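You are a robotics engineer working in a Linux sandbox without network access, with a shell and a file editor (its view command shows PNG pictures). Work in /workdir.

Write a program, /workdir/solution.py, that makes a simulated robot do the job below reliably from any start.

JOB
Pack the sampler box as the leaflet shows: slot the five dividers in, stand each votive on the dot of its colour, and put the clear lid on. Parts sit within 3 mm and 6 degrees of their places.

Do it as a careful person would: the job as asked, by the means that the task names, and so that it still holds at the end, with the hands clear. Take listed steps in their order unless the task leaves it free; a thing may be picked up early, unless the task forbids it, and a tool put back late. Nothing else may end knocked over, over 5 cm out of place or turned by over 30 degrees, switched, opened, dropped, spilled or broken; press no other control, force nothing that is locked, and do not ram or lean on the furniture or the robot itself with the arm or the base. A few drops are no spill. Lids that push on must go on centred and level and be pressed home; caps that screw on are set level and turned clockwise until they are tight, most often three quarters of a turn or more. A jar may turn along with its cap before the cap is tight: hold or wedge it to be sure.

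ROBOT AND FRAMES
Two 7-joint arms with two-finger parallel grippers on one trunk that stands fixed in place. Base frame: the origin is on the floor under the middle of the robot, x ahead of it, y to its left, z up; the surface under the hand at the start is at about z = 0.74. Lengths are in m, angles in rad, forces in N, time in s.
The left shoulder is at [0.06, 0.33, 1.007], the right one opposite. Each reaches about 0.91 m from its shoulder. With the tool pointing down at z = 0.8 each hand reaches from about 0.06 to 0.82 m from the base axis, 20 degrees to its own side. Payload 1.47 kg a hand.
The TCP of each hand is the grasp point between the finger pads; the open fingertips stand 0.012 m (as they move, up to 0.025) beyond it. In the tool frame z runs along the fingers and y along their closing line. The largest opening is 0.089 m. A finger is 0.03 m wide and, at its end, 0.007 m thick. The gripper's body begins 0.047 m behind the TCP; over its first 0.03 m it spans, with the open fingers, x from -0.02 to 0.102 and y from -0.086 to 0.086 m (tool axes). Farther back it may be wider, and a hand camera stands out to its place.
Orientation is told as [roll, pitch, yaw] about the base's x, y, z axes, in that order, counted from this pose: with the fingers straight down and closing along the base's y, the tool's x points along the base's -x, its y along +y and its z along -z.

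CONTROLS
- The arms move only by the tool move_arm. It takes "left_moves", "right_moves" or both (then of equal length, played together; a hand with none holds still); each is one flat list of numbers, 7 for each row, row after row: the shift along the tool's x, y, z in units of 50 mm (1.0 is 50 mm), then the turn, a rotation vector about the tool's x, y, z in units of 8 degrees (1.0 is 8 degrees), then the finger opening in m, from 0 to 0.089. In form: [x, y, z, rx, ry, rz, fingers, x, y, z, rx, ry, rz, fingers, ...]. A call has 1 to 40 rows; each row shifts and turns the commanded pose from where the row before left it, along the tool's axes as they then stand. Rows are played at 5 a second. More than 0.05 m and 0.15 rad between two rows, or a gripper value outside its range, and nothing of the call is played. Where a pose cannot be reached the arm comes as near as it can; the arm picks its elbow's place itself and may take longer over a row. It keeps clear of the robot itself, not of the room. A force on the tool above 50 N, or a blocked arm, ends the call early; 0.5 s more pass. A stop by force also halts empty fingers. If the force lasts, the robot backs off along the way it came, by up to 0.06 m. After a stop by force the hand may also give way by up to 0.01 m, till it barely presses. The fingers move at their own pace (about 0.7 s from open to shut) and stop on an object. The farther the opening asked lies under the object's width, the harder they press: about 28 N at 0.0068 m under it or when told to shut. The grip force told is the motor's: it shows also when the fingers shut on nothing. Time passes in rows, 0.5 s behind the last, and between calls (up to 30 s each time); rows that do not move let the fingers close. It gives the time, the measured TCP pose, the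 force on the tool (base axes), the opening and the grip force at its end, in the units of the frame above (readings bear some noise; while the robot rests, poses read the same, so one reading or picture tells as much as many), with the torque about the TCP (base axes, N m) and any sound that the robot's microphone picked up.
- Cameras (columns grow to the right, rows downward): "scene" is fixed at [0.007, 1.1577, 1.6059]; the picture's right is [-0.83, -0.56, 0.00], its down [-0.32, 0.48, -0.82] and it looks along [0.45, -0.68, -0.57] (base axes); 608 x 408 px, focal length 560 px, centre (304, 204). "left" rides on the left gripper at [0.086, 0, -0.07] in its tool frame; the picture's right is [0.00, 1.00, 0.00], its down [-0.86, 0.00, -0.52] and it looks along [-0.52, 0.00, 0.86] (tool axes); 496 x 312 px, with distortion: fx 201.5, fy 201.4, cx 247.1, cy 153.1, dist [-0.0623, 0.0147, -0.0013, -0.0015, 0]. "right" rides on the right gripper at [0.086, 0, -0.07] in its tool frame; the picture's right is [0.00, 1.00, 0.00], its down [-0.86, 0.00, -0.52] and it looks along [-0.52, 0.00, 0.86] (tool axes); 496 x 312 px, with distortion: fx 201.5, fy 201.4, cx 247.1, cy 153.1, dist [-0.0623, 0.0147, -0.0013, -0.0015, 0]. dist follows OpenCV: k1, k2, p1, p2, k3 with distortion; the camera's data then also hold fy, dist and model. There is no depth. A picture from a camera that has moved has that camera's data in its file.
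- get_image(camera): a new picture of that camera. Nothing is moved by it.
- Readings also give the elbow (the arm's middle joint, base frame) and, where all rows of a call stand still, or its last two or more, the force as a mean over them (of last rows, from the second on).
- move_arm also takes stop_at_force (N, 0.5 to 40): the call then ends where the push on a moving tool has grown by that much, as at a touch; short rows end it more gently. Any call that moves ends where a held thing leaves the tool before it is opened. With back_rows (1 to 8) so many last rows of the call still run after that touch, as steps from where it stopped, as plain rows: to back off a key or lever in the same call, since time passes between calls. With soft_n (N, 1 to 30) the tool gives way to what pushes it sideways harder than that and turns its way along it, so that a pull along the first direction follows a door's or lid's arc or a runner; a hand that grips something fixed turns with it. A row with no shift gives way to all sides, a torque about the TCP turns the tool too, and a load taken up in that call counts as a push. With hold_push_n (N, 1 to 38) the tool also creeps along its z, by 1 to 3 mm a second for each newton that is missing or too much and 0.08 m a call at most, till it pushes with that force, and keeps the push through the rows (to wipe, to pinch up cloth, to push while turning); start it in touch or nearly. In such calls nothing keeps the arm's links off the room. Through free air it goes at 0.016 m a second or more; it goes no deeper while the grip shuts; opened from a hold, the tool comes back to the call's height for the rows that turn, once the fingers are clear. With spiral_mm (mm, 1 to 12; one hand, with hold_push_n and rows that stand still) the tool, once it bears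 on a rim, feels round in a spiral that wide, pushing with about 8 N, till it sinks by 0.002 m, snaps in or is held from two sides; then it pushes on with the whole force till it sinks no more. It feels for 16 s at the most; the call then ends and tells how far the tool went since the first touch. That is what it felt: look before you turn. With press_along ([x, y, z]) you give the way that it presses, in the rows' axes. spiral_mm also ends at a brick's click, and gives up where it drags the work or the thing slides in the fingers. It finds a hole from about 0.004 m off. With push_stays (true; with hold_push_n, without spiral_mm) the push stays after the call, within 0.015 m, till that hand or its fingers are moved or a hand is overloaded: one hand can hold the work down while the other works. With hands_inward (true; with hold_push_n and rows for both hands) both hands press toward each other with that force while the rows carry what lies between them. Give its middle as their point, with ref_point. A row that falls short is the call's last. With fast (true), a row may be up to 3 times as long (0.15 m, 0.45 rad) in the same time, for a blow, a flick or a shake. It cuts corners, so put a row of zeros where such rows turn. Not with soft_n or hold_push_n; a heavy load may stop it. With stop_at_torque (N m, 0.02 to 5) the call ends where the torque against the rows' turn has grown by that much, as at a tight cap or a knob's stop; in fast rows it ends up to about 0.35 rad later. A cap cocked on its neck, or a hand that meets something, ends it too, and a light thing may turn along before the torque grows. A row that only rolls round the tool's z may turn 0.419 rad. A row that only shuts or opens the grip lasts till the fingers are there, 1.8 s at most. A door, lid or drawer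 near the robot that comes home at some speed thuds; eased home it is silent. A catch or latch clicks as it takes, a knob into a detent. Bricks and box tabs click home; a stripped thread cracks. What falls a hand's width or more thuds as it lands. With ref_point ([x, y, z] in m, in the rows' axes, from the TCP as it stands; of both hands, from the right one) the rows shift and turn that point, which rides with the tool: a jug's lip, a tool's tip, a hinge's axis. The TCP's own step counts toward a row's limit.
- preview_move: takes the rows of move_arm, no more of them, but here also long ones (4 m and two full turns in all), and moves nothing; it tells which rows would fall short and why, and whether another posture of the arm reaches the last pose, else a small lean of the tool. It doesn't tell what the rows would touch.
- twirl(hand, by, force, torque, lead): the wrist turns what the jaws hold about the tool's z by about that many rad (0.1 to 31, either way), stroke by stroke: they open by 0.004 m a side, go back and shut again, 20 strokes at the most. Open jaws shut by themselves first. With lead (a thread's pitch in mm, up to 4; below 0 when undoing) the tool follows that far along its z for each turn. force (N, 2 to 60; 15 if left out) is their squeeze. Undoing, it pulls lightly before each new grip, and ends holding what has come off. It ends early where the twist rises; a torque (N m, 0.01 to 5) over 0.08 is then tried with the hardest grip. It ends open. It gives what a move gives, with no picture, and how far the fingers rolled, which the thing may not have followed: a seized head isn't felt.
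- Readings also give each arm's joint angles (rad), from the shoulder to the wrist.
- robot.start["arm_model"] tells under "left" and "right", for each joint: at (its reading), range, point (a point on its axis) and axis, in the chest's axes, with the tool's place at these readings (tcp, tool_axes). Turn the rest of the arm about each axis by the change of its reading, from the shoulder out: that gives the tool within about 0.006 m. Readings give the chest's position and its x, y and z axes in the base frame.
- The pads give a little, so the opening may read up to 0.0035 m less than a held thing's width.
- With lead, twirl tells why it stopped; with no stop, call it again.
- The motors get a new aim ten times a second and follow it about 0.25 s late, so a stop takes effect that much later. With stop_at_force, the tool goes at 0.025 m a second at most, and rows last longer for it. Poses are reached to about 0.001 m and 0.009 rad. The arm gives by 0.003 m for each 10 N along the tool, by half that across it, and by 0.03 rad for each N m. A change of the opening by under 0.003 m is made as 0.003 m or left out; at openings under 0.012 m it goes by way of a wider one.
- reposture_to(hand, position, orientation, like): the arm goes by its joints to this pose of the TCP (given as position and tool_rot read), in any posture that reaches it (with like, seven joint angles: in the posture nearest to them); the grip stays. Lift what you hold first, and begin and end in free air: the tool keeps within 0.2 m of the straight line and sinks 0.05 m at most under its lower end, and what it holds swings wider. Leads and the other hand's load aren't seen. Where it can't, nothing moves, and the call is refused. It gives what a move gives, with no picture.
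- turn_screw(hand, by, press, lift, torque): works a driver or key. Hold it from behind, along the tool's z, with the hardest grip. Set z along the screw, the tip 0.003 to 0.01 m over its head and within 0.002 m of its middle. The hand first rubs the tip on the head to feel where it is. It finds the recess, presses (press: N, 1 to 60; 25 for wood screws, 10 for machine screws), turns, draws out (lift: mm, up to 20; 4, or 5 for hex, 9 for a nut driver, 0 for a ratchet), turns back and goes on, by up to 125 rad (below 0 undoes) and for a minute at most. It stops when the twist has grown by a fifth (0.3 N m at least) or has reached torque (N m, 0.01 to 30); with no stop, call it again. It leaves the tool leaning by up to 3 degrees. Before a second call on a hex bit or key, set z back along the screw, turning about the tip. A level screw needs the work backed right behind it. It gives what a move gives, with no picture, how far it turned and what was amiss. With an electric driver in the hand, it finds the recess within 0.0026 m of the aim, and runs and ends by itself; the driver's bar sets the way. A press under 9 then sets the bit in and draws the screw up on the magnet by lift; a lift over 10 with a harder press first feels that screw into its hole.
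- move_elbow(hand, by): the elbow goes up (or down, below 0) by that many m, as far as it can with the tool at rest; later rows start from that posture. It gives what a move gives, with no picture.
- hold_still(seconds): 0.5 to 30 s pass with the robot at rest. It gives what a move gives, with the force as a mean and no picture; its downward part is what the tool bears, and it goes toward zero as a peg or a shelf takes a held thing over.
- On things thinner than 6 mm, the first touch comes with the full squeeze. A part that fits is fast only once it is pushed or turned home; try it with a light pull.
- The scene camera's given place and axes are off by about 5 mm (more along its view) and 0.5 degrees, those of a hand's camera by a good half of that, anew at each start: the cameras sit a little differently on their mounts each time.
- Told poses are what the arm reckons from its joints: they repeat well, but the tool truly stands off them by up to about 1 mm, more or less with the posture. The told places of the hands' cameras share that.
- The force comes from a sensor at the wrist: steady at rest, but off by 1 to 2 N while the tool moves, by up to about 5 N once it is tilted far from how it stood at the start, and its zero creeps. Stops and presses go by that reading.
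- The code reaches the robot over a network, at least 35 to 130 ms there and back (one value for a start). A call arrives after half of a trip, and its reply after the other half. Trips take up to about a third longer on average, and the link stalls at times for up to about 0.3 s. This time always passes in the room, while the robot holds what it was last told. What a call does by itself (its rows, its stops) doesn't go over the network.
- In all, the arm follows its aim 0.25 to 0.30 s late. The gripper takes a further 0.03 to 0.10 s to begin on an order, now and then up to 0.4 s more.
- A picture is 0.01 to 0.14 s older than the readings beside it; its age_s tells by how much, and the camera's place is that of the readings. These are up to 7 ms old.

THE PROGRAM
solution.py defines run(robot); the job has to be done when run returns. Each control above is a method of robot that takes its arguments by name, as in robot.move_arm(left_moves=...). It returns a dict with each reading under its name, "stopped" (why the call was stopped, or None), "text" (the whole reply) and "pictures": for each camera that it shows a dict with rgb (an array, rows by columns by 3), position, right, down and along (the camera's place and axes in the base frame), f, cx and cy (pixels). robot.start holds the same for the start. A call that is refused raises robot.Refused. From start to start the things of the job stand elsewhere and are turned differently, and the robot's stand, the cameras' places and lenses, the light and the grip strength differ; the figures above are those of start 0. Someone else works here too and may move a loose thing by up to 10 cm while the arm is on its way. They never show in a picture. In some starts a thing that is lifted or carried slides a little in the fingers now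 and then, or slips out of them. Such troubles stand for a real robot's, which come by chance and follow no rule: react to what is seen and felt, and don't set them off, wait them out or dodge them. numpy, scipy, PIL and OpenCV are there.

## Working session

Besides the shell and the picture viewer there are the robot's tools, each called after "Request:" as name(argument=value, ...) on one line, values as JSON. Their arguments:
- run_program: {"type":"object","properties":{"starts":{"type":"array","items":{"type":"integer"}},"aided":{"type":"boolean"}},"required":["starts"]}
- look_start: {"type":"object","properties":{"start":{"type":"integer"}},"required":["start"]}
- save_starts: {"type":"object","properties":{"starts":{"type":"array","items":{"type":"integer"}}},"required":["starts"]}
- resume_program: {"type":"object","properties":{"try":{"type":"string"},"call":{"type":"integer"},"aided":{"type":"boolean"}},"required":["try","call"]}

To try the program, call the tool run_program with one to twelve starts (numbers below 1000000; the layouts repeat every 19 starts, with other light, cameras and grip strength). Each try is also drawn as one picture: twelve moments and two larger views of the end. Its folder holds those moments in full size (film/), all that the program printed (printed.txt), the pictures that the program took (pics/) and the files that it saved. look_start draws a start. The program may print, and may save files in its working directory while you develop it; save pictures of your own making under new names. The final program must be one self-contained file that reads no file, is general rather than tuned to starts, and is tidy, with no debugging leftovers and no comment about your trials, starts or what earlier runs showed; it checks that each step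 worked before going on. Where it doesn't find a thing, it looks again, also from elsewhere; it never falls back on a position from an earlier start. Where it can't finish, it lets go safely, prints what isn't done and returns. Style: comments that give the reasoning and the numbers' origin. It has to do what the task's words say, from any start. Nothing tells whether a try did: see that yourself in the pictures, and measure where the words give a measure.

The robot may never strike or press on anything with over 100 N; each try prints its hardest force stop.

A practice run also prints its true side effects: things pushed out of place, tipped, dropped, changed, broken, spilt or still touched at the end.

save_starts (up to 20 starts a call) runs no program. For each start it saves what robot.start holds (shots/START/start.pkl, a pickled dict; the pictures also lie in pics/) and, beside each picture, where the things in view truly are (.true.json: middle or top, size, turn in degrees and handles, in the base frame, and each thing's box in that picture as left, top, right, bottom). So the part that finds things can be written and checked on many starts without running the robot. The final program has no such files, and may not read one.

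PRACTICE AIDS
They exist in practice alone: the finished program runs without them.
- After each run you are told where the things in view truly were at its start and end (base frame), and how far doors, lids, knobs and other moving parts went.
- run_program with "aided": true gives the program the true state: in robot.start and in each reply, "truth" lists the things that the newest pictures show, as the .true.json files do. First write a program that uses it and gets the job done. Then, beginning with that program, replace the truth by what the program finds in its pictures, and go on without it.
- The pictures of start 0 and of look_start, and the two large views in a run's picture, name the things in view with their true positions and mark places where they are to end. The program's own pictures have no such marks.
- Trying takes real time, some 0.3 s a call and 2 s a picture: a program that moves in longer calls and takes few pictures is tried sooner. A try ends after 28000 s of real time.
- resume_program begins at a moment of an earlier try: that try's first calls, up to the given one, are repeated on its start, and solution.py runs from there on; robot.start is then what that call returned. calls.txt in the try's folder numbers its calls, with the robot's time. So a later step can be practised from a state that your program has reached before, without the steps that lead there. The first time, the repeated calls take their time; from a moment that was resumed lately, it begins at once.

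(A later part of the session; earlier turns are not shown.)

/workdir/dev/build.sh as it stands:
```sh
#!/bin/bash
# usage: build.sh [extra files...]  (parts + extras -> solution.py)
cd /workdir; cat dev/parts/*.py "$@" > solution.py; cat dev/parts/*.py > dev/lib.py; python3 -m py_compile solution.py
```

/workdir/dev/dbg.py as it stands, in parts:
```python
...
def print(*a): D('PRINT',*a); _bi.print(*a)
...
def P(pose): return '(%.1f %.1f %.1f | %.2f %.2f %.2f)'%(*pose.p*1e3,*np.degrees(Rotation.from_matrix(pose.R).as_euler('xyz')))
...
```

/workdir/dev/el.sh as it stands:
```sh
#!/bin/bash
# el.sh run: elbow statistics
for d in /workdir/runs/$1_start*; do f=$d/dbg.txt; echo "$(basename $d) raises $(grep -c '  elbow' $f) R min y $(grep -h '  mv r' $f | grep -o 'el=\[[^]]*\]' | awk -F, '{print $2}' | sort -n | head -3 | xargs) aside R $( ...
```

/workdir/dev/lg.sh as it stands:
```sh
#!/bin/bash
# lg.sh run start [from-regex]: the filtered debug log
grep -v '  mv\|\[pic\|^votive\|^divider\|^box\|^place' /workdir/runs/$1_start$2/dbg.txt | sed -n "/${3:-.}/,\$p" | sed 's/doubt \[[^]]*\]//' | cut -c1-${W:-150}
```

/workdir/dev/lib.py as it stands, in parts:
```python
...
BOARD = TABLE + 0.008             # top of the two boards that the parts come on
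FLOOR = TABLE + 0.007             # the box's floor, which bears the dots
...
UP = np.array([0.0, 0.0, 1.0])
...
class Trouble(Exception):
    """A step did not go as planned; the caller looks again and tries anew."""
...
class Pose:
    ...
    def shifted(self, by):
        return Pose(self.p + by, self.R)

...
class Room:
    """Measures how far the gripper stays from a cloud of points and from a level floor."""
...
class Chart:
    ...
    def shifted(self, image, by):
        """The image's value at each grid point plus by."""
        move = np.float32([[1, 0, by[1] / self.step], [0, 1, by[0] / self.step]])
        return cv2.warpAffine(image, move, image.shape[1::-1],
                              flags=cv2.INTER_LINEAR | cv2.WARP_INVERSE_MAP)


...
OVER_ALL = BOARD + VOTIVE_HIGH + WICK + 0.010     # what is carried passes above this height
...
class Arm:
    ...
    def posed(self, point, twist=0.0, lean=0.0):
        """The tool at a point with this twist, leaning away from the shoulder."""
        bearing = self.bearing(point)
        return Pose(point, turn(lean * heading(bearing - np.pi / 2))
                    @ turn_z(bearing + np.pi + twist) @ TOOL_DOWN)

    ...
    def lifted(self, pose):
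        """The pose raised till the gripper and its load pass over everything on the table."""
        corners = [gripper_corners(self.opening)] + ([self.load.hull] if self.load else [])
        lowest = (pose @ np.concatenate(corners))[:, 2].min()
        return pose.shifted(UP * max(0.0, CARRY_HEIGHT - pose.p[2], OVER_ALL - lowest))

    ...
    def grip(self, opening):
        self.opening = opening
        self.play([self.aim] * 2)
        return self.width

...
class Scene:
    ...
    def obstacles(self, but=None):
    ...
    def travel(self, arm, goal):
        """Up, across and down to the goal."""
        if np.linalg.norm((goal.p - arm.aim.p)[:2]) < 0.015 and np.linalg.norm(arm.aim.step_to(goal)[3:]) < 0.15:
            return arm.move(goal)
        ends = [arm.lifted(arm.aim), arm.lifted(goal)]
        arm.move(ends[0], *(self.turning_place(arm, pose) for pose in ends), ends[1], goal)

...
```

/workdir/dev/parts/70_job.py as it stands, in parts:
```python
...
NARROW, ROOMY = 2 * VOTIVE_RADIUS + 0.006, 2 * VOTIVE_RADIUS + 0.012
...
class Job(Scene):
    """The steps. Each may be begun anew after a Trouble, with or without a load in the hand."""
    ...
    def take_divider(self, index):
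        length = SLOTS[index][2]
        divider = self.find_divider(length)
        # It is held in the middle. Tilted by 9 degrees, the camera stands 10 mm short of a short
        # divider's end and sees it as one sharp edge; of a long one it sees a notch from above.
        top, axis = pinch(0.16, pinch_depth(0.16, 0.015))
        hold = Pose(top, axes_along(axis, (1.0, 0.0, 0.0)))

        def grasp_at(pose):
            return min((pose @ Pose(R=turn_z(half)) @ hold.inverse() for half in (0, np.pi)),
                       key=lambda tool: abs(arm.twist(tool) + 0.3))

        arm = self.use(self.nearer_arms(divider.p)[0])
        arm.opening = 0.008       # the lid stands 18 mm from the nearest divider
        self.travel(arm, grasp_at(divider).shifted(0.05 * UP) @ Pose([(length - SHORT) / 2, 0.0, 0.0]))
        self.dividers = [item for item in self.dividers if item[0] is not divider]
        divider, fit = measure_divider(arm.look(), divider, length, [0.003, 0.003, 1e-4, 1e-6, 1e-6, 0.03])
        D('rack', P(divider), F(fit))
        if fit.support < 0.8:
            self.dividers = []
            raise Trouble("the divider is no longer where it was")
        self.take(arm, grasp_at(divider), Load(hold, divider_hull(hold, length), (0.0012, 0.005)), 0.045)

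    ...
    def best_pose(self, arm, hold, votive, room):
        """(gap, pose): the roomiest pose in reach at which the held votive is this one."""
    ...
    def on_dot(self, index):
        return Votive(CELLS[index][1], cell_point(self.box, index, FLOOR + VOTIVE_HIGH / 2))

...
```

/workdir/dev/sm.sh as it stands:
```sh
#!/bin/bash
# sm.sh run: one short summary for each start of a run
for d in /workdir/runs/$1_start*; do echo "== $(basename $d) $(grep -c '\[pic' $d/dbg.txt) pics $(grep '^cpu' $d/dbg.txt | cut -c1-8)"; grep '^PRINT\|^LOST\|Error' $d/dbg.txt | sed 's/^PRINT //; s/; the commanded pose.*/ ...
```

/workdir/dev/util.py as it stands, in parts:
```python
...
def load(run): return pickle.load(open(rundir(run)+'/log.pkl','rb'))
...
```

Request:
run_program(starts=[34,62,58,59,64,22], aided=true)

```text
start 34: the program ran to its end; ended at 1007 s after 504 calls; force stops 0; side effects: none; picture: runs/024_start34/film.png
truly, at the start (base frame, m): sampler box middle [0.552, -0.137, 0.757], turned 177.0 degrees; long divider middle [0.669, -0.423, 0.762], turned -90.0 degrees; long divider middle [0.638, -0.423, 0.762], turned -90.0 degrees; short divider middle [0.607, -0.423, 0.762], turned -90.0 degrees; short divider middle [0.576, -0.423, 0.762], turned -90.0 degrees; short divider middle [0.545, -0.423, 0.762], turned -90.0 degrees; votive middle [0.626, 0.17, 0.773], turned -90.0 degrees; votive middle [0.693, 0.036, 0.773], turned -90.0 degrees; votive middle [0.559, 0.103, 0.773], turned -90.0 degrees; votive middle [0.693, 0.17, 0.773], turned -90.0 degrees; votive middle [0.76, 0.057, 0.773], turned 54.0 degrees; votive middle [0.626, 0.103, 0.773], turned -90.0 degrees; votive middle [0.666, 0.29, 0.765], turned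 32.0 degrees; votive middle [0.559, 0.036, 0.773], turned -90.0 degrees; votive middle [0.693, 0.103, 0.773], turned -90.0 degrees; votive middle [0.559, 0.17, 0.773], turned -90.0 degrees
truly, at the end (base frame, m): sampler box middle [0.552, -0.137, 0.757], turned 177.0 degrees; long divider middle [0.551, -0.162, 0.761], turned -3.0 degrees; long divider middle [0.554, -0.11, 0.761], turned -3.0 degrees; short divider middle [0.501, -0.133, 0.761], turned -93.0 degrees; short divider middle [0.552, -0.136, 0.761], turned -93.0 degrees; short divider middle [0.604, -0.139, 0.761], turned -93.0 degrees; votive middle [0.477, -0.08, 0.772], turned -93.0 degrees; votive middle [0.529, -0.083, 0.772], turned -108.0 degrees; votive middle [0.581, -0.086, 0.772], turned -95.0 degrees; votive middle [0.471, -0.184, 0.772], turned -36.0 degrees; votive middle [0.474, -0.131, 0.772], turned 118.0 degrees; votive middle [0.577, -0.139, 0.772], turned 159.0 degrees; votive middle [0.527, -0.134, 0.772], turned 77.0 degrees; votive middle [0.629, -0.141, 0.772], turned -123.0 degrees; votive middle [0.633, -0.09, 0.772], turned -105.0 degrees; votive middle [0.523, -0.186, 0.772], turned -105.0 degrees
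slot in divider 2: the fingers met something on the way down
The box is packed and closed.

start 62: the program ran to its end; ended at 938 s after 454 calls; force stops 0; side effects: none; picture: runs/024_start62/film.png
truly, at the start (base frame, m): sampler box middle [0.546, 0.108, 0.757], turned 94.0 degrees; long divider middle [0.669, -0.173, 0.762], turned -90.0 degrees; long divider middle [0.638, -0.173, 0.762], turned -90.0 degrees; short divider middle [0.607, -0.173, 0.762], turned -90.0 degrees; short divider middle [0.576, -0.173, 0.762], turned -90.0 degrees; short divider middle [0.545, -0.173, 0.762], turned -90.0 degrees; votive middle [0.627, 0.42, 0.773], turned -90.0 degrees; votive middle [0.694, 0.286, 0.773], turned -90.0 degrees; votive middle [0.56, 0.353, 0.773], turned -90.0 degrees; votive middle [0.694, 0.42, 0.773], turned -90.0 degrees; votive middle [0.818, 0.275, 0.768], turned 21.0 degrees; votive middle [0.627, 0.353, 0.773], turned -90.0 degrees; votive middle [0.78, 0.525, 0.765], turned 152.0 degrees; votive middle [0.56, 0.286, 0.773], turned -90.0 degrees; votive middle [0.694, 0.353, 0.773], turned -90.0 degrees; votive middle [0.56, 0.42, 0.773], turned -90.0 degrees
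truly, at the end (base frame, m): sampler box middle [0.547, 0.109, 0.757], turned 94.0 degrees; long divider middle [0.521, 0.107, 0.761], turned 94.0 degrees; long divider middle [0.573, 0.11, 0.761], turned 94.0 degrees; short divider middle [0.543, 0.161, 0.761], turned 4.0 degrees; short divider middle [0.547, 0.109, 0.761], turned 4.0 degrees; short divider middle [0.551, 0.057, 0.761], turned 4.0 degrees; votive middle [0.594, 0.19, 0.772], turned -147.0 degrees; votive middle [0.497, 0.08, 0.772], turned -122.0 degrees; votive middle [0.601, 0.087, 0.772], turned -144.0 degrees; votive middle [0.49, 0.183, 0.772], turned -138.0 degrees; votive middle [0.541, 0.186, 0.772], turned 159.0 degrees; votive middle [0.549, 0.083, 0.772], turned -42.0 degrees; votive middle [0.545, 0.135, 0.772], turned 147.0 degrees; votive middle [0.552, 0.032, 0.772], turned -113.0 degrees; votive middle [0.605, 0.036, 0.772], turned -122.0 degrees; votive middle [0.494, 0.131, 0.772], turned -48.0 degrees
stand votive 1 (blue) on its dot: the fingers did not find the part
The box is packed and closed.

start 58: the program ran to its end; ended at 918 s after 437 calls; force stops 0; side effects: none; picture: runs/024_start58/film.png
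truly, at the start (base frame, m): sampler box middle [0.512, -0.029, 0.757], turned -89.0 degrees; long divider middle [0.62, -0.321, 0.762], turned -92.0 degrees; long divider middle [0.589, -0.32, 0.762], turned -92.0 degrees; short divider middle [0.558, -0.319, 0.762], turned -92.0 degrees; short divider middle [0.527, -0.318, 0.762], turned -92.0 degrees; short divider middle [0.496, -0.317, 0.762], turned -92.0 degrees; votive middle [0.576, 0.27, 0.773], turned -90.0 degrees; votive middle [0.643, 0.136, 0.773], turned -90.0 degrees; votive middle [0.509, 0.203, 0.773], turned -90.0 degrees; votive middle [0.643, 0.27, 0.773], turned -90.0 degrees; votive middle [0.728, 0.161, 0.773], turned 20.0 degrees; votive middle [0.576, 0.203, 0.773], turned -90.0 degrees; votive middle [0.704, 0.367, 0.765], turned -161.0 degrees; votive middle [0.509, 0.136, 0.773], turned -90.0 degrees; votive middle [0.643, 0.203, 0.773], turned -90.0 degrees; votive middle [0.509, 0.27, 0.773], turned -90.0 degrees
truly, at the end (base frame, m): sampler box middle [0.513, -0.029, 0.757], turned -89.0 degrees; long divider middle [0.487, -0.029, 0.761], turned 91.0 degrees; long divider middle [0.539, -0.028, 0.761], turned 91.0 degrees; short divider middle [0.512, 0.024, 0.761], turned 1.0 degrees; short divider middle [0.512, -0.028, 0.761], turned 1.0 degrees; short divider middle [0.514, -0.081, 0.761], turned 1.0 degrees; votive middle [0.563, 0.051, 0.772], turned -134.0 degrees; votive middle [0.461, -0.055, 0.772], turned -114.0 degrees; votive middle [0.566, -0.053, 0.772], turned -126.0 degrees; votive middle [0.46, 0.049, 0.772], turned -39.0 degrees; votive middle [0.512, 0.05, 0.772], turned 80.0 degrees; votive middle [0.513, -0.053, 0.772], turned 153.0 degrees; votive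 middle [0.513, -0.002, 0.772], turned -29.0 degrees; votive middle [0.514, -0.106, 0.772], turned -96.0 degrees; votive middle [0.566, -0.105, 0.772], turned -118.0 degrees; votive middle [0.46, -0.003, 0.772], turned -32.0 degrees
The box is packed and closed.

start 59: the program ran to its end; ended at 904 s after 425 calls; force stops 0; side effects: none; picture: runs/024_start59/film.png
truly, at the start (base frame, m): sampler box middle [0.586, -0.048, 0.757], turned 175.0 degrees; long divider middle [0.669, -0.323, 0.762], turned -90.0 degrees; long divider middle [0.638, -0.323, 0.762], turned -90.0 degrees; short divider middle [0.607, -0.323, 0.762], turned -90.0 degrees; short divider middle [0.576, -0.323, 0.762], turned -90.0 degrees; short divider middle [0.545, -0.323, 0.762], turned -90.0 degrees; votive middle [0.626, 0.27, 0.773], turned -90.0 degrees; votive middle [0.819, 0.199, 0.769], turned -85.0 degrees; votive middle [0.559, 0.203, 0.773], turned -90.0 degrees; votive middle [0.693, 0.27, 0.773], turned -90.0 degrees; votive middle [0.776, 0.125, 0.773], turned 42.0 degrees; votive middle [0.626, 0.203, 0.773], turned -90.0 degrees; votive middle [0.779, 0.263, 0.773], turned 100.0 degrees; votive middle [0.559, 0.136, 0.773], turned -90.0 degrees; votive middle [0.693, 0.203, 0.773], turned -90.0 degrees; votive middle [0.559, 0.27, 0.773], turned -90.0 degrees
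truly, at the end (base frame, m): sampler box middle [0.586, -0.047, 0.757], turned 175.0 degrees; long divider middle [0.588, -0.021, 0.761], turned -5.0 degrees; long divider middle [0.584, -0.073, 0.761], turned -5.0 degrees; short divider middle [0.534, -0.043, 0.761], turned 86.0 degrees; short divider middle [0.586, -0.047, 0.761], turned 85.0 degrees; short divider middle [0.638, -0.052, 0.761], turned 86.0 degrees; votive middle [0.513, 0.012, 0.772], turned -117.0 degrees; votive middle [0.608, -0.101, 0.772], turned -6.0 degrees; votive middle [0.616, 0.002, 0.772], turned -99.0 degrees; votive middle [0.504, -0.092, 0.772], turned -40.0 degrees; votive middle [0.663, -0.054, 0.772], turned 0.0 degrees; votive middle [0.612, -0.049, 0.772], turned -36.0 degrees; votive middle [0.561, -0.045, 0.772], turned 145.0 degrees; votive middle [0.508, -0.041, 0.772], turned -30.0 degrees; votive middle [0.668, -0.001, 0.772], turned -105.0 degrees; votive middle [0.555, -0.097, 0.772], turned -42.0 degrees
slot in divider 1: the right arm: stopped in row 5 (right hand): the held thing left the tool; the commanded pose is now the measured one
The box is packed and closed.

start 64: the program ran to its end; ended at 890 s after 427 calls; force stops 0; side effects: none; picture: runs/024_start64/film.png
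truly, at the start (base frame, m): sampler box middle [0.584, 0.034, 0.757], turned -176.0 degrees; long divider middle [0.669, -0.223, 0.762], turned -90.0 degrees; long divider middle [0.638, -0.223, 0.762], turned -90.0 degrees; short divider middle [0.607, -0.223, 0.762], turned -90.0 degrees; short divider middle [0.576, -0.223, 0.762], turned -90.0 degrees; short divider middle [0.545, -0.223, 0.762], turned -90.0 degrees; votive middle [0.626, 0.37, 0.773], turned -90.0 degrees; votive middle [0.693, 0.236, 0.773], turned -90.0 degrees; votive middle [0.559, 0.303, 0.773], turned -90.0 degrees; votive middle [0.693, 0.37, 0.773], turned -90.0 degrees; votive middle [0.818, 0.232, 0.769], turned 0.0 degrees; votive middle [0.626, 0.303, 0.773], turned -90.0 degrees; votive middle [0.793, 0.327, 0.773], turned 38.0 degrees; votive middle [0.559, 0.236, 0.773], turned -90.0 degrees; votive middle [0.693, 0.303, 0.773], turned -90.0 degrees; votive middle [0.559, 0.37, 0.773], turned -90.0 degrees
truly, at the end (base frame, m): sampler box middle [0.585, 0.034, 0.757], turned -176.0 degrees; long divider middle [0.583, 0.06, 0.761], turned 4.0 degrees; long divider middle [0.587, 0.008, 0.761], turned 4.0 degrees; short divider middle [0.637, 0.038, 0.761], turned -86.0 degrees; short divider middle [0.585, 0.034, 0.761], turned 94.0 degrees; short divider middle [0.533, 0.03, 0.761], turned 94.0 degrees; votive middle [0.666, -0.013, 0.772], turned -102.0 degrees; votive middle [0.557, 0.084, 0.772], turned 150.0 degrees; votive middle [0.564, -0.02, 0.772], turned -119.0 degrees; votive middle [0.66, 0.09, 0.772], turned -21.0 degrees; votive middle [0.663, 0.039, 0.772], turned 83.0 degrees; votive middle [0.56, 0.031, 0.772], turned -126.0 degrees; votive middle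 [0.611, 0.035, 0.772], turned -55.0 degrees; votive middle [0.508, 0.028, 0.772], turned -126.0 degrees; votive middle [0.512, -0.023, 0.772], turned -123.0 degrees; votive middle [0.608, 0.088, 0.772], turned -135.0 degrees
The box is packed and closed.

start 22: the program ran to its end; ended at 912 s after 467 calls; force stops 0; side effects: none; picture: runs/024_start22/film.png
truly, at the start (base frame, m): sampler box middle [0.525, -0.091, 0.757], turned -88.0 degrees; long divider middle [0.619, -0.373, 0.762], turned -90.0 degrees; long divider middle [0.588, -0.373, 0.762], turned -90.0 degrees; short divider middle [0.557, -0.373, 0.762], turned -90.0 degrees; short divider middle [0.526, -0.373, 0.762], turned -90.0 degrees; short divider middle [0.495, -0.373, 0.762], turned -90.0 degrees; votive middle [0.576, 0.22, 0.773], turned -90.0 degrees; votive middle [0.648, 0.066, 0.773], turned -55.0 degrees; votive middle [0.509, 0.153, 0.773], turned -90.0 degrees; votive middle [0.643, 0.22, 0.773], turned -90.0 degrees; votive middle [0.71, 0.086, 0.773], turned -90.0 degrees; votive middle [0.576, 0.153, 0.773], turned -90.0 degrees; votive middle [0.585, 0.334, 0.765], turned 142.0 degrees; votive middle [0.509, 0.086, 0.773], turned -90.0 degrees; votive middle [0.643, 0.153, 0.773], turned -90.0 degrees; votive middle [0.509, 0.22, 0.773], turned -90.0 degrees
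truly, at the end (base frame, m): sampler box middle [0.525, -0.091, 0.757], turned -88.0 degrees; long divider middle [0.551, -0.09, 0.761], turned -88.0 degrees; long divider middle [0.499, -0.092, 0.761], turned -88.0 degrees; short divider middle [0.523, -0.04, 0.761], turned 2.0 degrees; short divider middle [0.525, -0.091, 0.761], turned 2.0 degrees; short divider middle [0.527, -0.143, 0.761], turned 2.0 degrees; votive middle [0.476, -0.173, 0.772], turned -119.0 degrees; votive middle [0.575, -0.065, 0.772], turned -79.0 degrees; votive middle [0.578, -0.117, 0.772], turned -126.0 degrees; votive middle [0.47, -0.016, 0.772], turned -120.0 degrees; votive middle [0.522, -0.015, 0.772], turned -111.0 degrees; votive middle [0.526, -0.119, 0.772], turned -106.0 degrees; votive middle [0.524, -0.067, 0.772], turned 100.0 degrees; votive middle [0.528, -0.17, 0.772], turned -98.0 degrees; votive middle [0.58, -0.169, 0.772], turned -114.0 degrees; votive middle [0.472, -0.069, 0.772], turned -120.0 degrees
slot in divider 1: the right arm: stopped in row 5 (right hand): the held thing left the tool; the commanded pose is now the measured one
stand votive 6 (white) on its dot: the fingers did not find the part
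The box is packed and closed.
```

View /workdir/runs/024_start34/film.png

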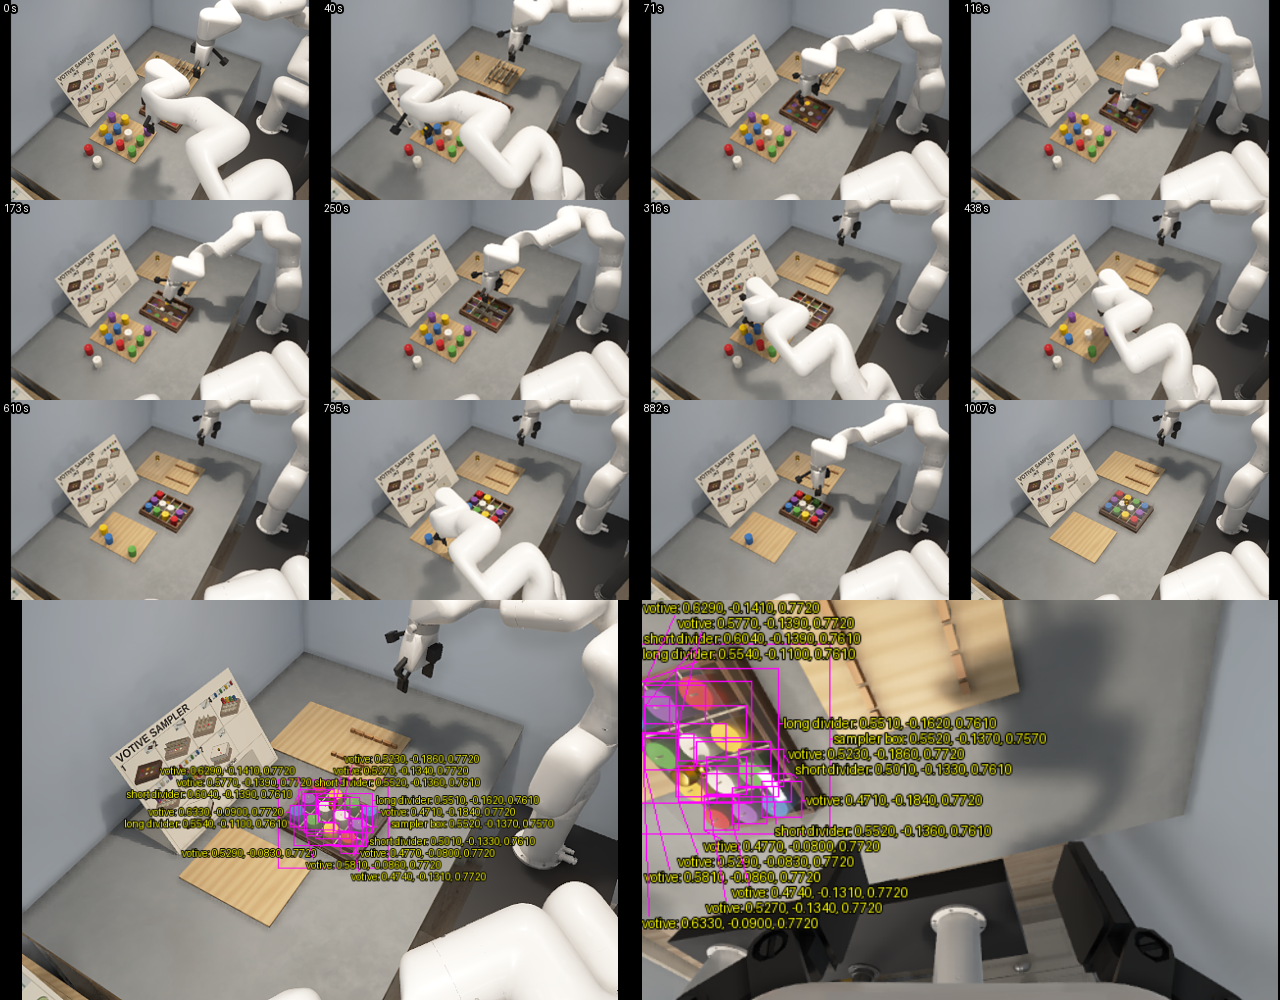

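```bash
cd /workdir/dev; ./sm.sh 024; ./el.sh 024; grep -h '^inserted' ../runs/024_start*/dbg.txt | awk '{print $4}' | tr '\n' ' '; echo; for d in ../runs/024_start*; do grep '^check' $d/dbg.txt | tail -12 | sed 's/.*off //' | tr '\n' ' '; grep '^lid on' $d/dbg.txt | cut -c1-70; done; ls ../runs/024_start34
```

```text
== 024_start22 134 pics cpu 98.0
  slot in divider 1: the right arm: the held thing left the tool
  LOST (587.9 -370.4 838.5 | -179.89 -9.22 -89.99)
  stand votive 6 (white) on its dot: the fingers did not find the part
  The box is packed and closed.
== 024_start34 146 pics cpu 96.9
  slot in divider 2: the fingers met something on the way down
  The box is packed and closed.
== 024_start58 122 pics cpu 108.
  The box is packed and closed.
== 024_start59 117 pics cpu 82.9
  slot in divider 1: the right arm: the held thing left the tool
  LOST (637.8 -319.4 827.2 | 180.00 -9.11 -89.70)
  The box is packed and closed.
== 024_start62 126 pics cpu 92.2
  stand votive 1 (blue) on its dot: the fingers did not find the part
  The box is packed and closed.
== 024_start64 123 pics cpu 85.2
  The box is packed and closed.
024_start22 raises 6 R min y -0.37 -0.35 -0.35 aside R as=0.04 as=0.04 L as=0.07 as=0.21 L max y  0.43
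024_start34 raises 9 R min y -0.38 -0.37 -0.37 aside R as=0.08 as=0.08 L as=0.09 as=0.23 L max y  0.5
024_start58 raises 13 R min y -0.35 -0.34 -0.33 aside R as=0.19 as=0.19 L as=0.10 as=0.15 L max y  0.4
024_start59 raises 11 R min y -0.35 -0.34 -0.34 aside R as=0.18 as=0.19 L as=0.14 as=0.15 L max y  0.38
024_start62 raises 8 R min y -0.35 -0.33 -0.33 aside R as=0.22 as=0.22 L as=0.08 as=0.09 L max y  0.41
024_start64 raises 10 R min y -0.36 -0.33 -0.33 aside R as=0.12 as=0.12 L as=0.10 as=0.15 L max y  0.38
0.8 0.5 1.3 0.3 0.3 0.2 0.0 0.1 -0.2 -0.2 0.4 0.3 -0.1 -0.1 0.2 0.2 0.0 0.1 0.1 0.2 0.1 -0.1 0.3 0.5 -0.6 0.2 0.3 0.2 -0.0 0.3 
1.7 1.5 1.4 1.6 1.0 1.0 1.3 1.7 1.4 1.5 1.7 0.6 lid on (-0.7 -0.6 0.3 | 0.16 0.06 0.10) sup 0.71 n 279 doubt [0.09, 0.
0.6 0.3 0.4 0.2 0.5 1.3 0.8 1.2 0.3 1.1 0.9 0.5 lid on (-0.4 -0.5 0.8 | 0.31 0.05 0.04) sup 0.96 n 370 doubt [0.07, 0.
0.7 0.6 0.5 1.1 0.7 1.4 0.1 0.8 1.0 0.3 1.0 0.8 lid on (-0.2 -0.5 1.6 | -0.21 0.44 0.03) sup 0.66 n 259 doubt [0.09, 0
1.2 0.0 1.0 1.5 0.5 0.6 1.0 1.2 1.0 0.5 0.4 0.9 lid on (-0.6 -0.6 0.7 | 0.27 0.12 -0.14) sup 0.93 n 361 doubt [0.06, 0
1.1 0.8 1.1 1.1 0.9 0.7 0.8 0.5 0.2 0.8 1.2 0.4 lid on (0.3 -0.6 1.8 | 0.02 0.58 -0.10) sup 0.84 n 318 doubt [0.06, 0.
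0.5 1.2 1.1 0.6 0.6 0.8 0.5 0.5 0.6 1.3 0.1 1.4 lid on (0.1 -0.3 0.8 | 0.24 0.36 -0.21) sup 0.93 n 356 doubt [0.07, 0.
calls.txt
dbg.txt
film
film.png
log.pkl
pics
printed.txt
solution.py
```

```bash
cd /workdir/dev; grep -v '^votive\|^place' ../runs/024_start34/dbg.txt | grep -B7 -A16 'fingers met' | sed 's/doubt \[[^]]*\]//; s/ el=.*as=[0-9.]*//' | cut -c1-220
```

```text
box (551.8 -137.3 0.0 | 0.00 0.00 176.93) sup 0.95 n 294 
seat (0.5 -0.5 0.1 | 0.00 -0.07 -0.00) sup 0.99 n 127 
  mv r n=31 t=131.4 p=[670.3, -446.2, 840.6] miss=[-0.1, -1.4, 1.2] [0.2, -0.2, -0.4] F=[0.0, 0.0, -0.2] w=0.0084/0  
  [pic 22 right take_divider/slot_divider/work t=131 cpu=9]
rack (669.0 -422.7 776.0 | -0.00 0.00 90.09) sup 0.97 n 124 
  mv r n=3 t=132.8 p=[669.9, -420.2, 832.2] miss=[-0.0, -0.9, 0.4] [0.1, -0.2, -0.4] F=[0.3, 0.1, -0.1] w=0.0084/0  
  mv r n=10 t=134.5 p=[670.3, -420.0, 817.9] miss=[4.6, -1.3, -29.9] [0.2, -0.2, -0.3] F=[0.3, -0.3, 0.4] w=0.0084/0 stopped in row 6 (right hand): the force on the tool changed by as much as was asked; the commanded pos
PRINT slot in divider 2: the fingers met something on the way down
  mv r n=6 t=136.3 p=[670.0, -419.5, 874.9] miss=[-0.5, 0.2, 0.0] [0.0, -0.0, -0.1] F=[0.3, 0.1, -0.3] w=0.0084/0  
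  mv r n=34 t=144.4 p=[563.6, 5.8, 1014.5] miss=[0.3, 2.2, 0.5] [0.3, -0.2, 0.2] F=[0.2, -0.1, -0.1] w=0.0888/0  
  [pic 23 right view_of/<genexpr>/wide_views t=144 cpu=9]
  mv r n=32 t=151.8 p=[622.5, -308.6, 1014.8] miss=[-0.3, 0.2, 0.2] [0.0, -0.1, 0.1] F=[0.3, 0.0, -0.2] w=0.0888/0  
  [pic 24 right view_of/<genexpr>/wide_views t=152 cpu=9]
  mv r n=10 t=155.0 p=[666.4, -410.4, 966.3] miss=[0.7, 0.3, 0.1] [-0.0, 0.1, 0.3] F=[0.3, 0.1, -0.2] w=0.0888/0  
  [pic 25 right view_of/<genexpr>/<genexpr> t=155 cpu=10]
divider 0.214 (668.9 -422.7 776.0 | -0.00 0.00 90.10) sup 0.98 n 121 
divider 0.162 (575.8 -422.8 776.0 | 0.00 0.00 90.22) sup 1.00 n 88 
divider 0.162 (544.7 -423.0 776.0 | 0.00 -0.00 90.18) sup 1.00 n 88 
divider 0.162 (606.8 -422.8 776.0 | 0.00 0.00 90.23) sup 1.00 n 88 
  mv r n=10 t=158.8 p=[668.3, -445.9, 841.7] miss=[-0.0, 0.6, 0.1] [-0.1, 0.1, 0.2] F=[0.5, 0.1, -0.2] w=0.0088/0  
  [pic 26 right take_divider/slot_divider/work t=159 cpu=11]
rack (669.0 -422.3 776.0 | -0.00 -0.00 90.13) sup 0.99 n 127 
  mv r n=3 t=160.2 p=[668.4, -420.2, 832.0] miss=[0.3, 0.6, 0.7] [-0.2, 0.1, 0.2] F=[0.6, -0.1, 0.0] w=0.0088/0  
  mv r n=10 t=162.8 p=[668.3, -419.4, 787.3] miss=[-0.5, 0.7, 0.3] [-0.2, 0.1, 0.2] F=[0.2, -0.1, -0.3] w=0.0088/0  
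```

```bash
cd /workdir/dev; sed -i 's/arm.opening = 0.008       # the lid stands 18 mm from the nearest divider/arm.opening = 0.007       # leaves 2 mm to the divider, and as much to the lid beside the rack/' parts/70_job.py
cat > test_drop.py <<'E'


def _drop(job, arm, pose):
    job.travel(arm, pose)
    arm.grip(arm.width + 0.02); arm.grip(0.0)
    print('SABOTAGE dropped at', P(arm.pose))
    raise Trouble('slipped (sabotage)')
_done=set()
_svi=Job.set_votive_in
def _svi2(self,index):
    arm=self.carrier
    rng=np.random.default_rng(int(abs(self.box.p[0]*self.box.p[1])*1e8)+index)
    if index in (1,5,8) and index not in _done:
        _done.add(index)
        hold=arm.load.hold
        tool=self.best_pose(arm, hold, self.on_dot(index), Room(self.obstacles(), BOARD, NARROW))[1].shifted(UP*(OVER_ALL-FLOOR))
        if index==1:
            _drop(self,arm,tool.shifted(self.box.R@[rng.uniform(0.005,0.03),rng.uniform(0.01,0.05),0]))
        elif index==5:
            _drop(self,arm,arm.lifted(arm.posed([0.42+rng.uniform(-.03,.03),self.box.p[1]+0.2,0.87],0.0,0.5)))
        else:
            _drop(self,arm,tool.shifted(self.box.R@[rng.uniform(-0.01,0.04),rng.uniform(-0.03,0.01),0]))
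    return _svi(self,index)
Job.set_votive_in=_svi2
E
./build.sh dev/dbg.py dev/test_drop.py
```

```text
(no output)
```

Request:
run_program(starts=[0,4,6], aided=true)

```text
start 0: the program ran to its end; ended at 1048 s after 527 calls; force stops 0; side effects: none; picture: runs/025_start0/film.png
truly, at the start (base frame, m): sampler box middle [0.575, 0.094, 0.757], turned -83.0 degrees; long divider middle [0.619, -0.173, 0.762], turned -90.0 degrees; long divider middle [0.588, -0.173, 0.762], turned -90.0 degrees; short divider middle [0.557, -0.173, 0.762], turned -90.0 degrees; short divider middle [0.526, -0.173, 0.762], turned -90.0 degrees; short divider middle [0.495, -0.173, 0.762], turned -90.0 degrees; votive middle [0.577, 0.42, 0.773], turned -90.0 degrees; votive middle [0.644, 0.286, 0.773], turned -90.0 degrees; votive middle [0.51, 0.353, 0.773], turned -90.0 degrees; votive middle [0.644, 0.42, 0.773], turned -90.0 degrees; votive middle [0.742, 0.265, 0.773], turned -10.0 degrees; votive middle [0.577, 0.353, 0.773], turned -90.0 degrees; votive middle [0.806, 0.451, 0.765], turned 96.0 degrees; votive middle [0.51, 0.286, 0.773], turned -90.0 degrees; votive middle [0.644, 0.353, 0.773], turned -90.0 degrees; votive middle [0.51, 0.42, 0.773], turned -90.0 degrees
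truly, at the end (base frame, m): sampler box middle [0.574, 0.096, 0.757], turned -83.0 degrees; long divider middle [0.547, 0.093, 0.761], turned 97.0 degrees; long divider middle [0.599, 0.099, 0.761], turned 97.0 degrees; short divider middle [0.567, 0.148, 0.761], turned 7.0 degrees; short divider middle [0.573, 0.096, 0.761], turned -173.0 degrees; short divider middle [0.579, 0.044, 0.761], turned -173.0 degrees; votive middle [0.53, 0.012, 0.772], turned -95.0 degrees; votive middle [0.623, 0.127, 0.772], turned -129.0 degrees; votive middle [0.628, 0.076, 0.772], turned -139.0 degrees; votive middle [0.513, 0.167, 0.772], turned -45.0 degrees; votive middle [0.564, 0.174, 0.772], turned 47.0 degrees; votive middle [0.576, 0.07, 0.772], turned 2.0 degrees; votive middle [0.57, 0.12, 0.772], turned 82.0 degrees; votive middle [0.582, 0.018, 0.772], turned -114.0 degrees; votive middle [0.634, 0.025, 0.772], turned -101.0 degrees; votive middle [0.518, 0.116, 0.772], turned -141.0 degrees
stand votive 1 (blue) on its dot: the fingers did not find the part
SABOTAGE dropped at (586.1 91.7 871.5 | -179.89 0.11 -45.64)
stand votive 2 (green) on its dot: slipped (sabotage)
SABOTAGE dropped at (399.7 294.7 875.3 | 179.77 -28.42 -5.71)
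stand votive 6 (white) on its dot: slipped (sabotage)
SABOTAGE dropped at (535.7 38.8 871.8 | -179.89 0.29 5.71)
stand votive 9 (red) on its dot: slipped (sabotage)
stand votive 11 (green) on its dot: the votive is no longer where it was
The box is packed and closed.

start 4: the program ran to its end; ended at 1057 s after 494 calls; force stops 0; side effects: none; picture: runs/025_start4/film.png
truly, at the start (base frame, m): sampler box middle [0.551, 0.057, 0.757], turned 3.0 degrees; long divider middle [0.669, -0.223, 0.762], turned -90.0 degrees; long divider middle [0.638, -0.223, 0.762], turned -90.0 degrees; short divider middle [0.607, -0.223, 0.762], turned -90.0 degrees; short divider middle [0.576, -0.223, 0.762], turned -90.0 degrees; short divider middle [0.545, -0.223, 0.762], turned -90.0 degrees; votive middle [0.627, 0.37, 0.773], turned -90.0 degrees; votive middle [0.694, 0.236, 0.773], turned -90.0 degrees; votive middle [0.56, 0.303, 0.773], turned -90.0 degrees; votive middle [0.694, 0.37, 0.773], turned -90.0 degrees; votive middle [0.782, 0.27, 0.773], turned 168.0 degrees; votive middle [0.627, 0.303, 0.773], turned -90.0 degrees; votive middle [0.78, 0.35, 0.773], turned 105.0 degrees; votive middle [0.56, 0.236, 0.773], turned -90.0 degrees; votive middle [0.694, 0.303, 0.773], turned -90.0 degrees; votive middle [0.56, 0.37, 0.773], turned -90.0 degrees
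truly, at the end (base frame, m): sampler box middle [0.551, 0.058, 0.757], turned 3.0 degrees; long divider middle [0.55, 0.084, 0.761], turned 3.0 degrees; long divider middle [0.553, 0.032, 0.761], turned 3.0 degrees; short divider middle [0.604, 0.06, 0.761], turned 93.0 degrees; short divider middle [0.551, 0.058, 0.761], turned 93.0 degrees; short divider middle [0.5, 0.055, 0.761], turned 93.0 degrees; votive middle [0.632, 0.009, 0.772], turned -120.0 degrees; votive middle [0.581, 0.008, 0.772], turned -111.0 degrees; votive middle [0.527, 0.005, 0.772], turned 116.0 degrees; votive middle [0.628, 0.114, 0.772], turned -138.0 degrees; votive middle [0.63, 0.061, 0.772], turned -99.0 degrees; votive middle [0.525, 0.056, 0.772], turned 175.0 degrees; votive middle [0.577, 0.059, 0.772], turned -58.0 degrees; votive middle [0.474, 0.055, 0.772], turned -126.0 degrees; votive middle [0.476, 0.003, 0.772], turned -114.0 degrees; votive middle [0.576, 0.111, 0.772], turned -135.0 degrees
SABOTAGE dropped at (534.9 39.4 872.8 | 179.83 0.06 -33.61)
stand votive 2 (green) on its dot: slipped (sabotage)
SABOTAGE dropped at (406.6 258.4 877.1 | 179.77 -28.42 -11.72)
stand votive 6 (white) on its dot: slipped (sabotage)
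SABOTAGE dropped at (489.4 116.2 873.6 | 180.00 0.00 -48.68)
stand votive 9 (red) on its dot: slipped (sabotage)
The box is packed and closed.

start 6: the program ran to its end; ended at 1061 s after 513 calls; force stops 0; side effects: none; picture: runs/025_start6/film.png
truly, at the start (base frame, m): sampler box middle [0.626, 0.035, 0.757], turned -94.0 degrees; long divider middle [0.67, -0.228, 0.762], turned -90.0 degrees; long divider middle [0.639, -0.228, 0.762], turned -90.0 degrees; short divider middle [0.608, -0.228, 0.762], turned -90.0 degrees; short divider middle [0.577, -0.228, 0.762], turned -90.0 degrees; short divider middle [0.546, -0.227, 0.762], turned -90.0 degrees; votive middle [0.626, 0.37, 0.773], turned -90.0 degrees; votive middle [0.693, 0.236, 0.773], turned -90.0 degrees; votive middle [0.559, 0.303, 0.773], turned -90.0 degrees; votive middle [0.693, 0.37, 0.773], turned -90.0 degrees; votive middle [0.779, 0.24, 0.773], turned -116.0 degrees; votive middle [0.626, 0.303, 0.773], turned -90.0 degrees; votive middle [0.817, 0.474, 0.765], turned 143.0 degrees; votive middle [0.559, 0.236, 0.773], turned -90.0 degrees; votive middle [0.693, 0.303, 0.773], turned -90.0 degrees; votive middle [0.559, 0.37, 0.773], turned -90.0 degrees
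truly, at the end (base frame, m): sampler box middle [0.627, 0.036, 0.757], turned -93.0 degrees; long divider middle [0.601, 0.037, 0.761], turned 87.0 degrees; long divider middle [0.653, 0.034, 0.761], turned 87.0 degrees; short divider middle [0.63, 0.088, 0.761], turned -3.0 degrees; short divider middle [0.627, 0.036, 0.761], turned -3.0 degrees; short divider middle [0.624, -0.016, 0.761], turned -3.0 degrees; votive middle [0.57, -0.039, 0.772], turned -158.0 degrees; votive middle [0.68, 0.059, 0.772], turned -156.0 degrees; votive middle [0.677, 0.006, 0.772], turned -164.0 degrees; votive middle [0.58, 0.116, 0.772], turned -141.0 degrees; votive middle [0.632, 0.113, 0.772], turned -153.0 degrees; votive middle [0.626, 0.01, 0.772], turned -33.0 degrees; votive middle [0.629, 0.061, 0.772], turned 82.0 degrees; votive middle [0.624, -0.042, 0.772], turned -108.0 degrees; votive middle [0.675, -0.046, 0.772], turned -129.0 degrees; votive middle [0.576, 0.064, 0.772], turned -141.0 degrees
SABOTAGE dropped at (666.2 31.2 871.4 | -179.89 0.17 -51.43)
stand votive 2 (green) on its dot: slipped (sabotage)
SABOTAGE dropped at (435.4 237.8 876.0 | 180.00 -28.82 -13.73)
stand votive 6 (white) on its dot: slipped (sabotage)
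SABOTAGE dropped at (586.4 -39.7 871.9 | 179.89 -0.11 -33.67)
stand votive 9 (red) on its dot: slipped (sabotage)
The box is packed and closed.
```

```bash
cd /workdir/dev; for n in 0 4 6; do echo == $n; ./lg.sh 025 $n SABOT | grep -A5 'LOST' | grep -v '^held\|^near\|^lowered\|^--\|elbow' | cut -c1-130; done
```

```text
== 0
LOST (586.1 91.7 871.5 | -179.89 0.11 -45.64)
inspected green(573.7 75.0 773.0 | -0.00 0.00 1.00) sup 0.73 n 97 
plan left green(573.7 75.0 773.0 | -0.00 0.00 1.00)! hold green(0.0 0.0 32.6 | 0.00 0.00 -1.00) gap 6.9
LOST (399.7 294.7 875.3 | 179.77 -28.42 -5.71)
inspected white(398.0 289.9 777.0 | -0.00 -0.00 1.00) sup 0.18 n 23 
inspected white(453.9 303.2 762.9 | 0.95 0.23 0.22) sup 0.89 n 118 
plan left white(453.9 303.2 762.9 | 0.95 0.23 0.22)! hold white(-4.5 0.0 28.8 | 0.64 0.00 -0.77) gap 7.2
aside white(370.0 30.0 765.0 | 0.00 0.00 1.00)
LOST (535.7 38.8 871.8 | -179.89 0.29 5.71)
plan left red(536.1 38.9 800.7 | 0.00 0.00 1.00)! hold red(0.0 0.0 32.6 | 0.00 0.00 -1.00) gap 12.0
slid red(0.2 0.3 33.6 | 0.03 0.01 -1.00) sup 0.83 n 24 
== 4
LOST (534.9 39.4 872.8 | 179.83 0.06 -33.61)
inspected green(527.7 59.7 782.1 | -0.03 0.76 0.64) sup 0.80 n 106 
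plan left green(527.7 59.7 782.1 | -0.03 0.76 0.64)! hold green(-3.4 0.0 34.8 | 0.17 0.00 -0.98) gap 4.0
slid green(-3.0 0.1 37.0 | 0.20 -0.01 -0.98) sup 0.93 n 28 
LOST (406.6 258.4 877.1 | 179.77 -28.42 -11.72)
inspected white(406.6 220.8 774.3 | -0.00 0.00 -1.00) sup 0.37 n 49 
inspected white(404.0 211.3 758.7 | -0.28 -0.96 0.01) sup 0.78 n 102 
plan left white(404.0 211.3 758.7 | -0.28 -0.96 0.01)! hold white(-11.9 0.0 22.8 | 0.98 0.00 -0.17) gap 6.0
aside white(430.0 330.0 758.2 | -0.00 -1.00 0.00)
LOST (489.4 116.2 873.6 | 180.00 0.00 -48.68)
inspected red(469.2 112.7 782.0 | -0.80 -0.04 0.60) sup 0.79 n 104 
plan left red(469.2 112.7 782.0 | -0.80 -0.04 0.60)! hold red(-7.4 0.0 35.9 | 0.34 0.00 -0.94) gap 3.5
== 6
LOST (666.2 31.2 871.4 | -179.89 0.17 -51.43)
plan left green(666.3 31.2 800.3 | 0.00 0.00 1.00)! hold green(0.0 0.0 32.6 | 0.00 0.00 -1.00) gap 12.0
LOST (435.4 237.8 876.0 | 180.00 -28.82 -13.73)
inspected white(462.6 227.1 749.0 | 0.00 -0.00 1.00) sup 0.35 n 41 
inspected white(490.3 224.3 758.9 | 0.97 -0.24 0.03) sup 0.92 n 121 
plan left white(490.3 224.3 758.9 | 0.97 -0.24 0.03)! hold white(-2.1 0.0 21.0 | 0.98 0.00 -0.17) gap 6.4
aside white(400.0 120.0 758.2 | 0.87 0.50 0.00)
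LOST (586.4 -39.7 871.9 | 179.89 -0.11 -33.67)
inspected red(568.0 -38.5 778.7 | -0.85 0.07 0.52) sup 0.56 n 70 
plan left red(568.0 -38.5 778.7 | -0.85 0.07 0.52)! hold red(4.5 0.0 28.8 | -0.64 0.00 -0.77) gap 2.7
aside red(400.0 150.0 765.0 | 0.00 0.00 1.00)
```

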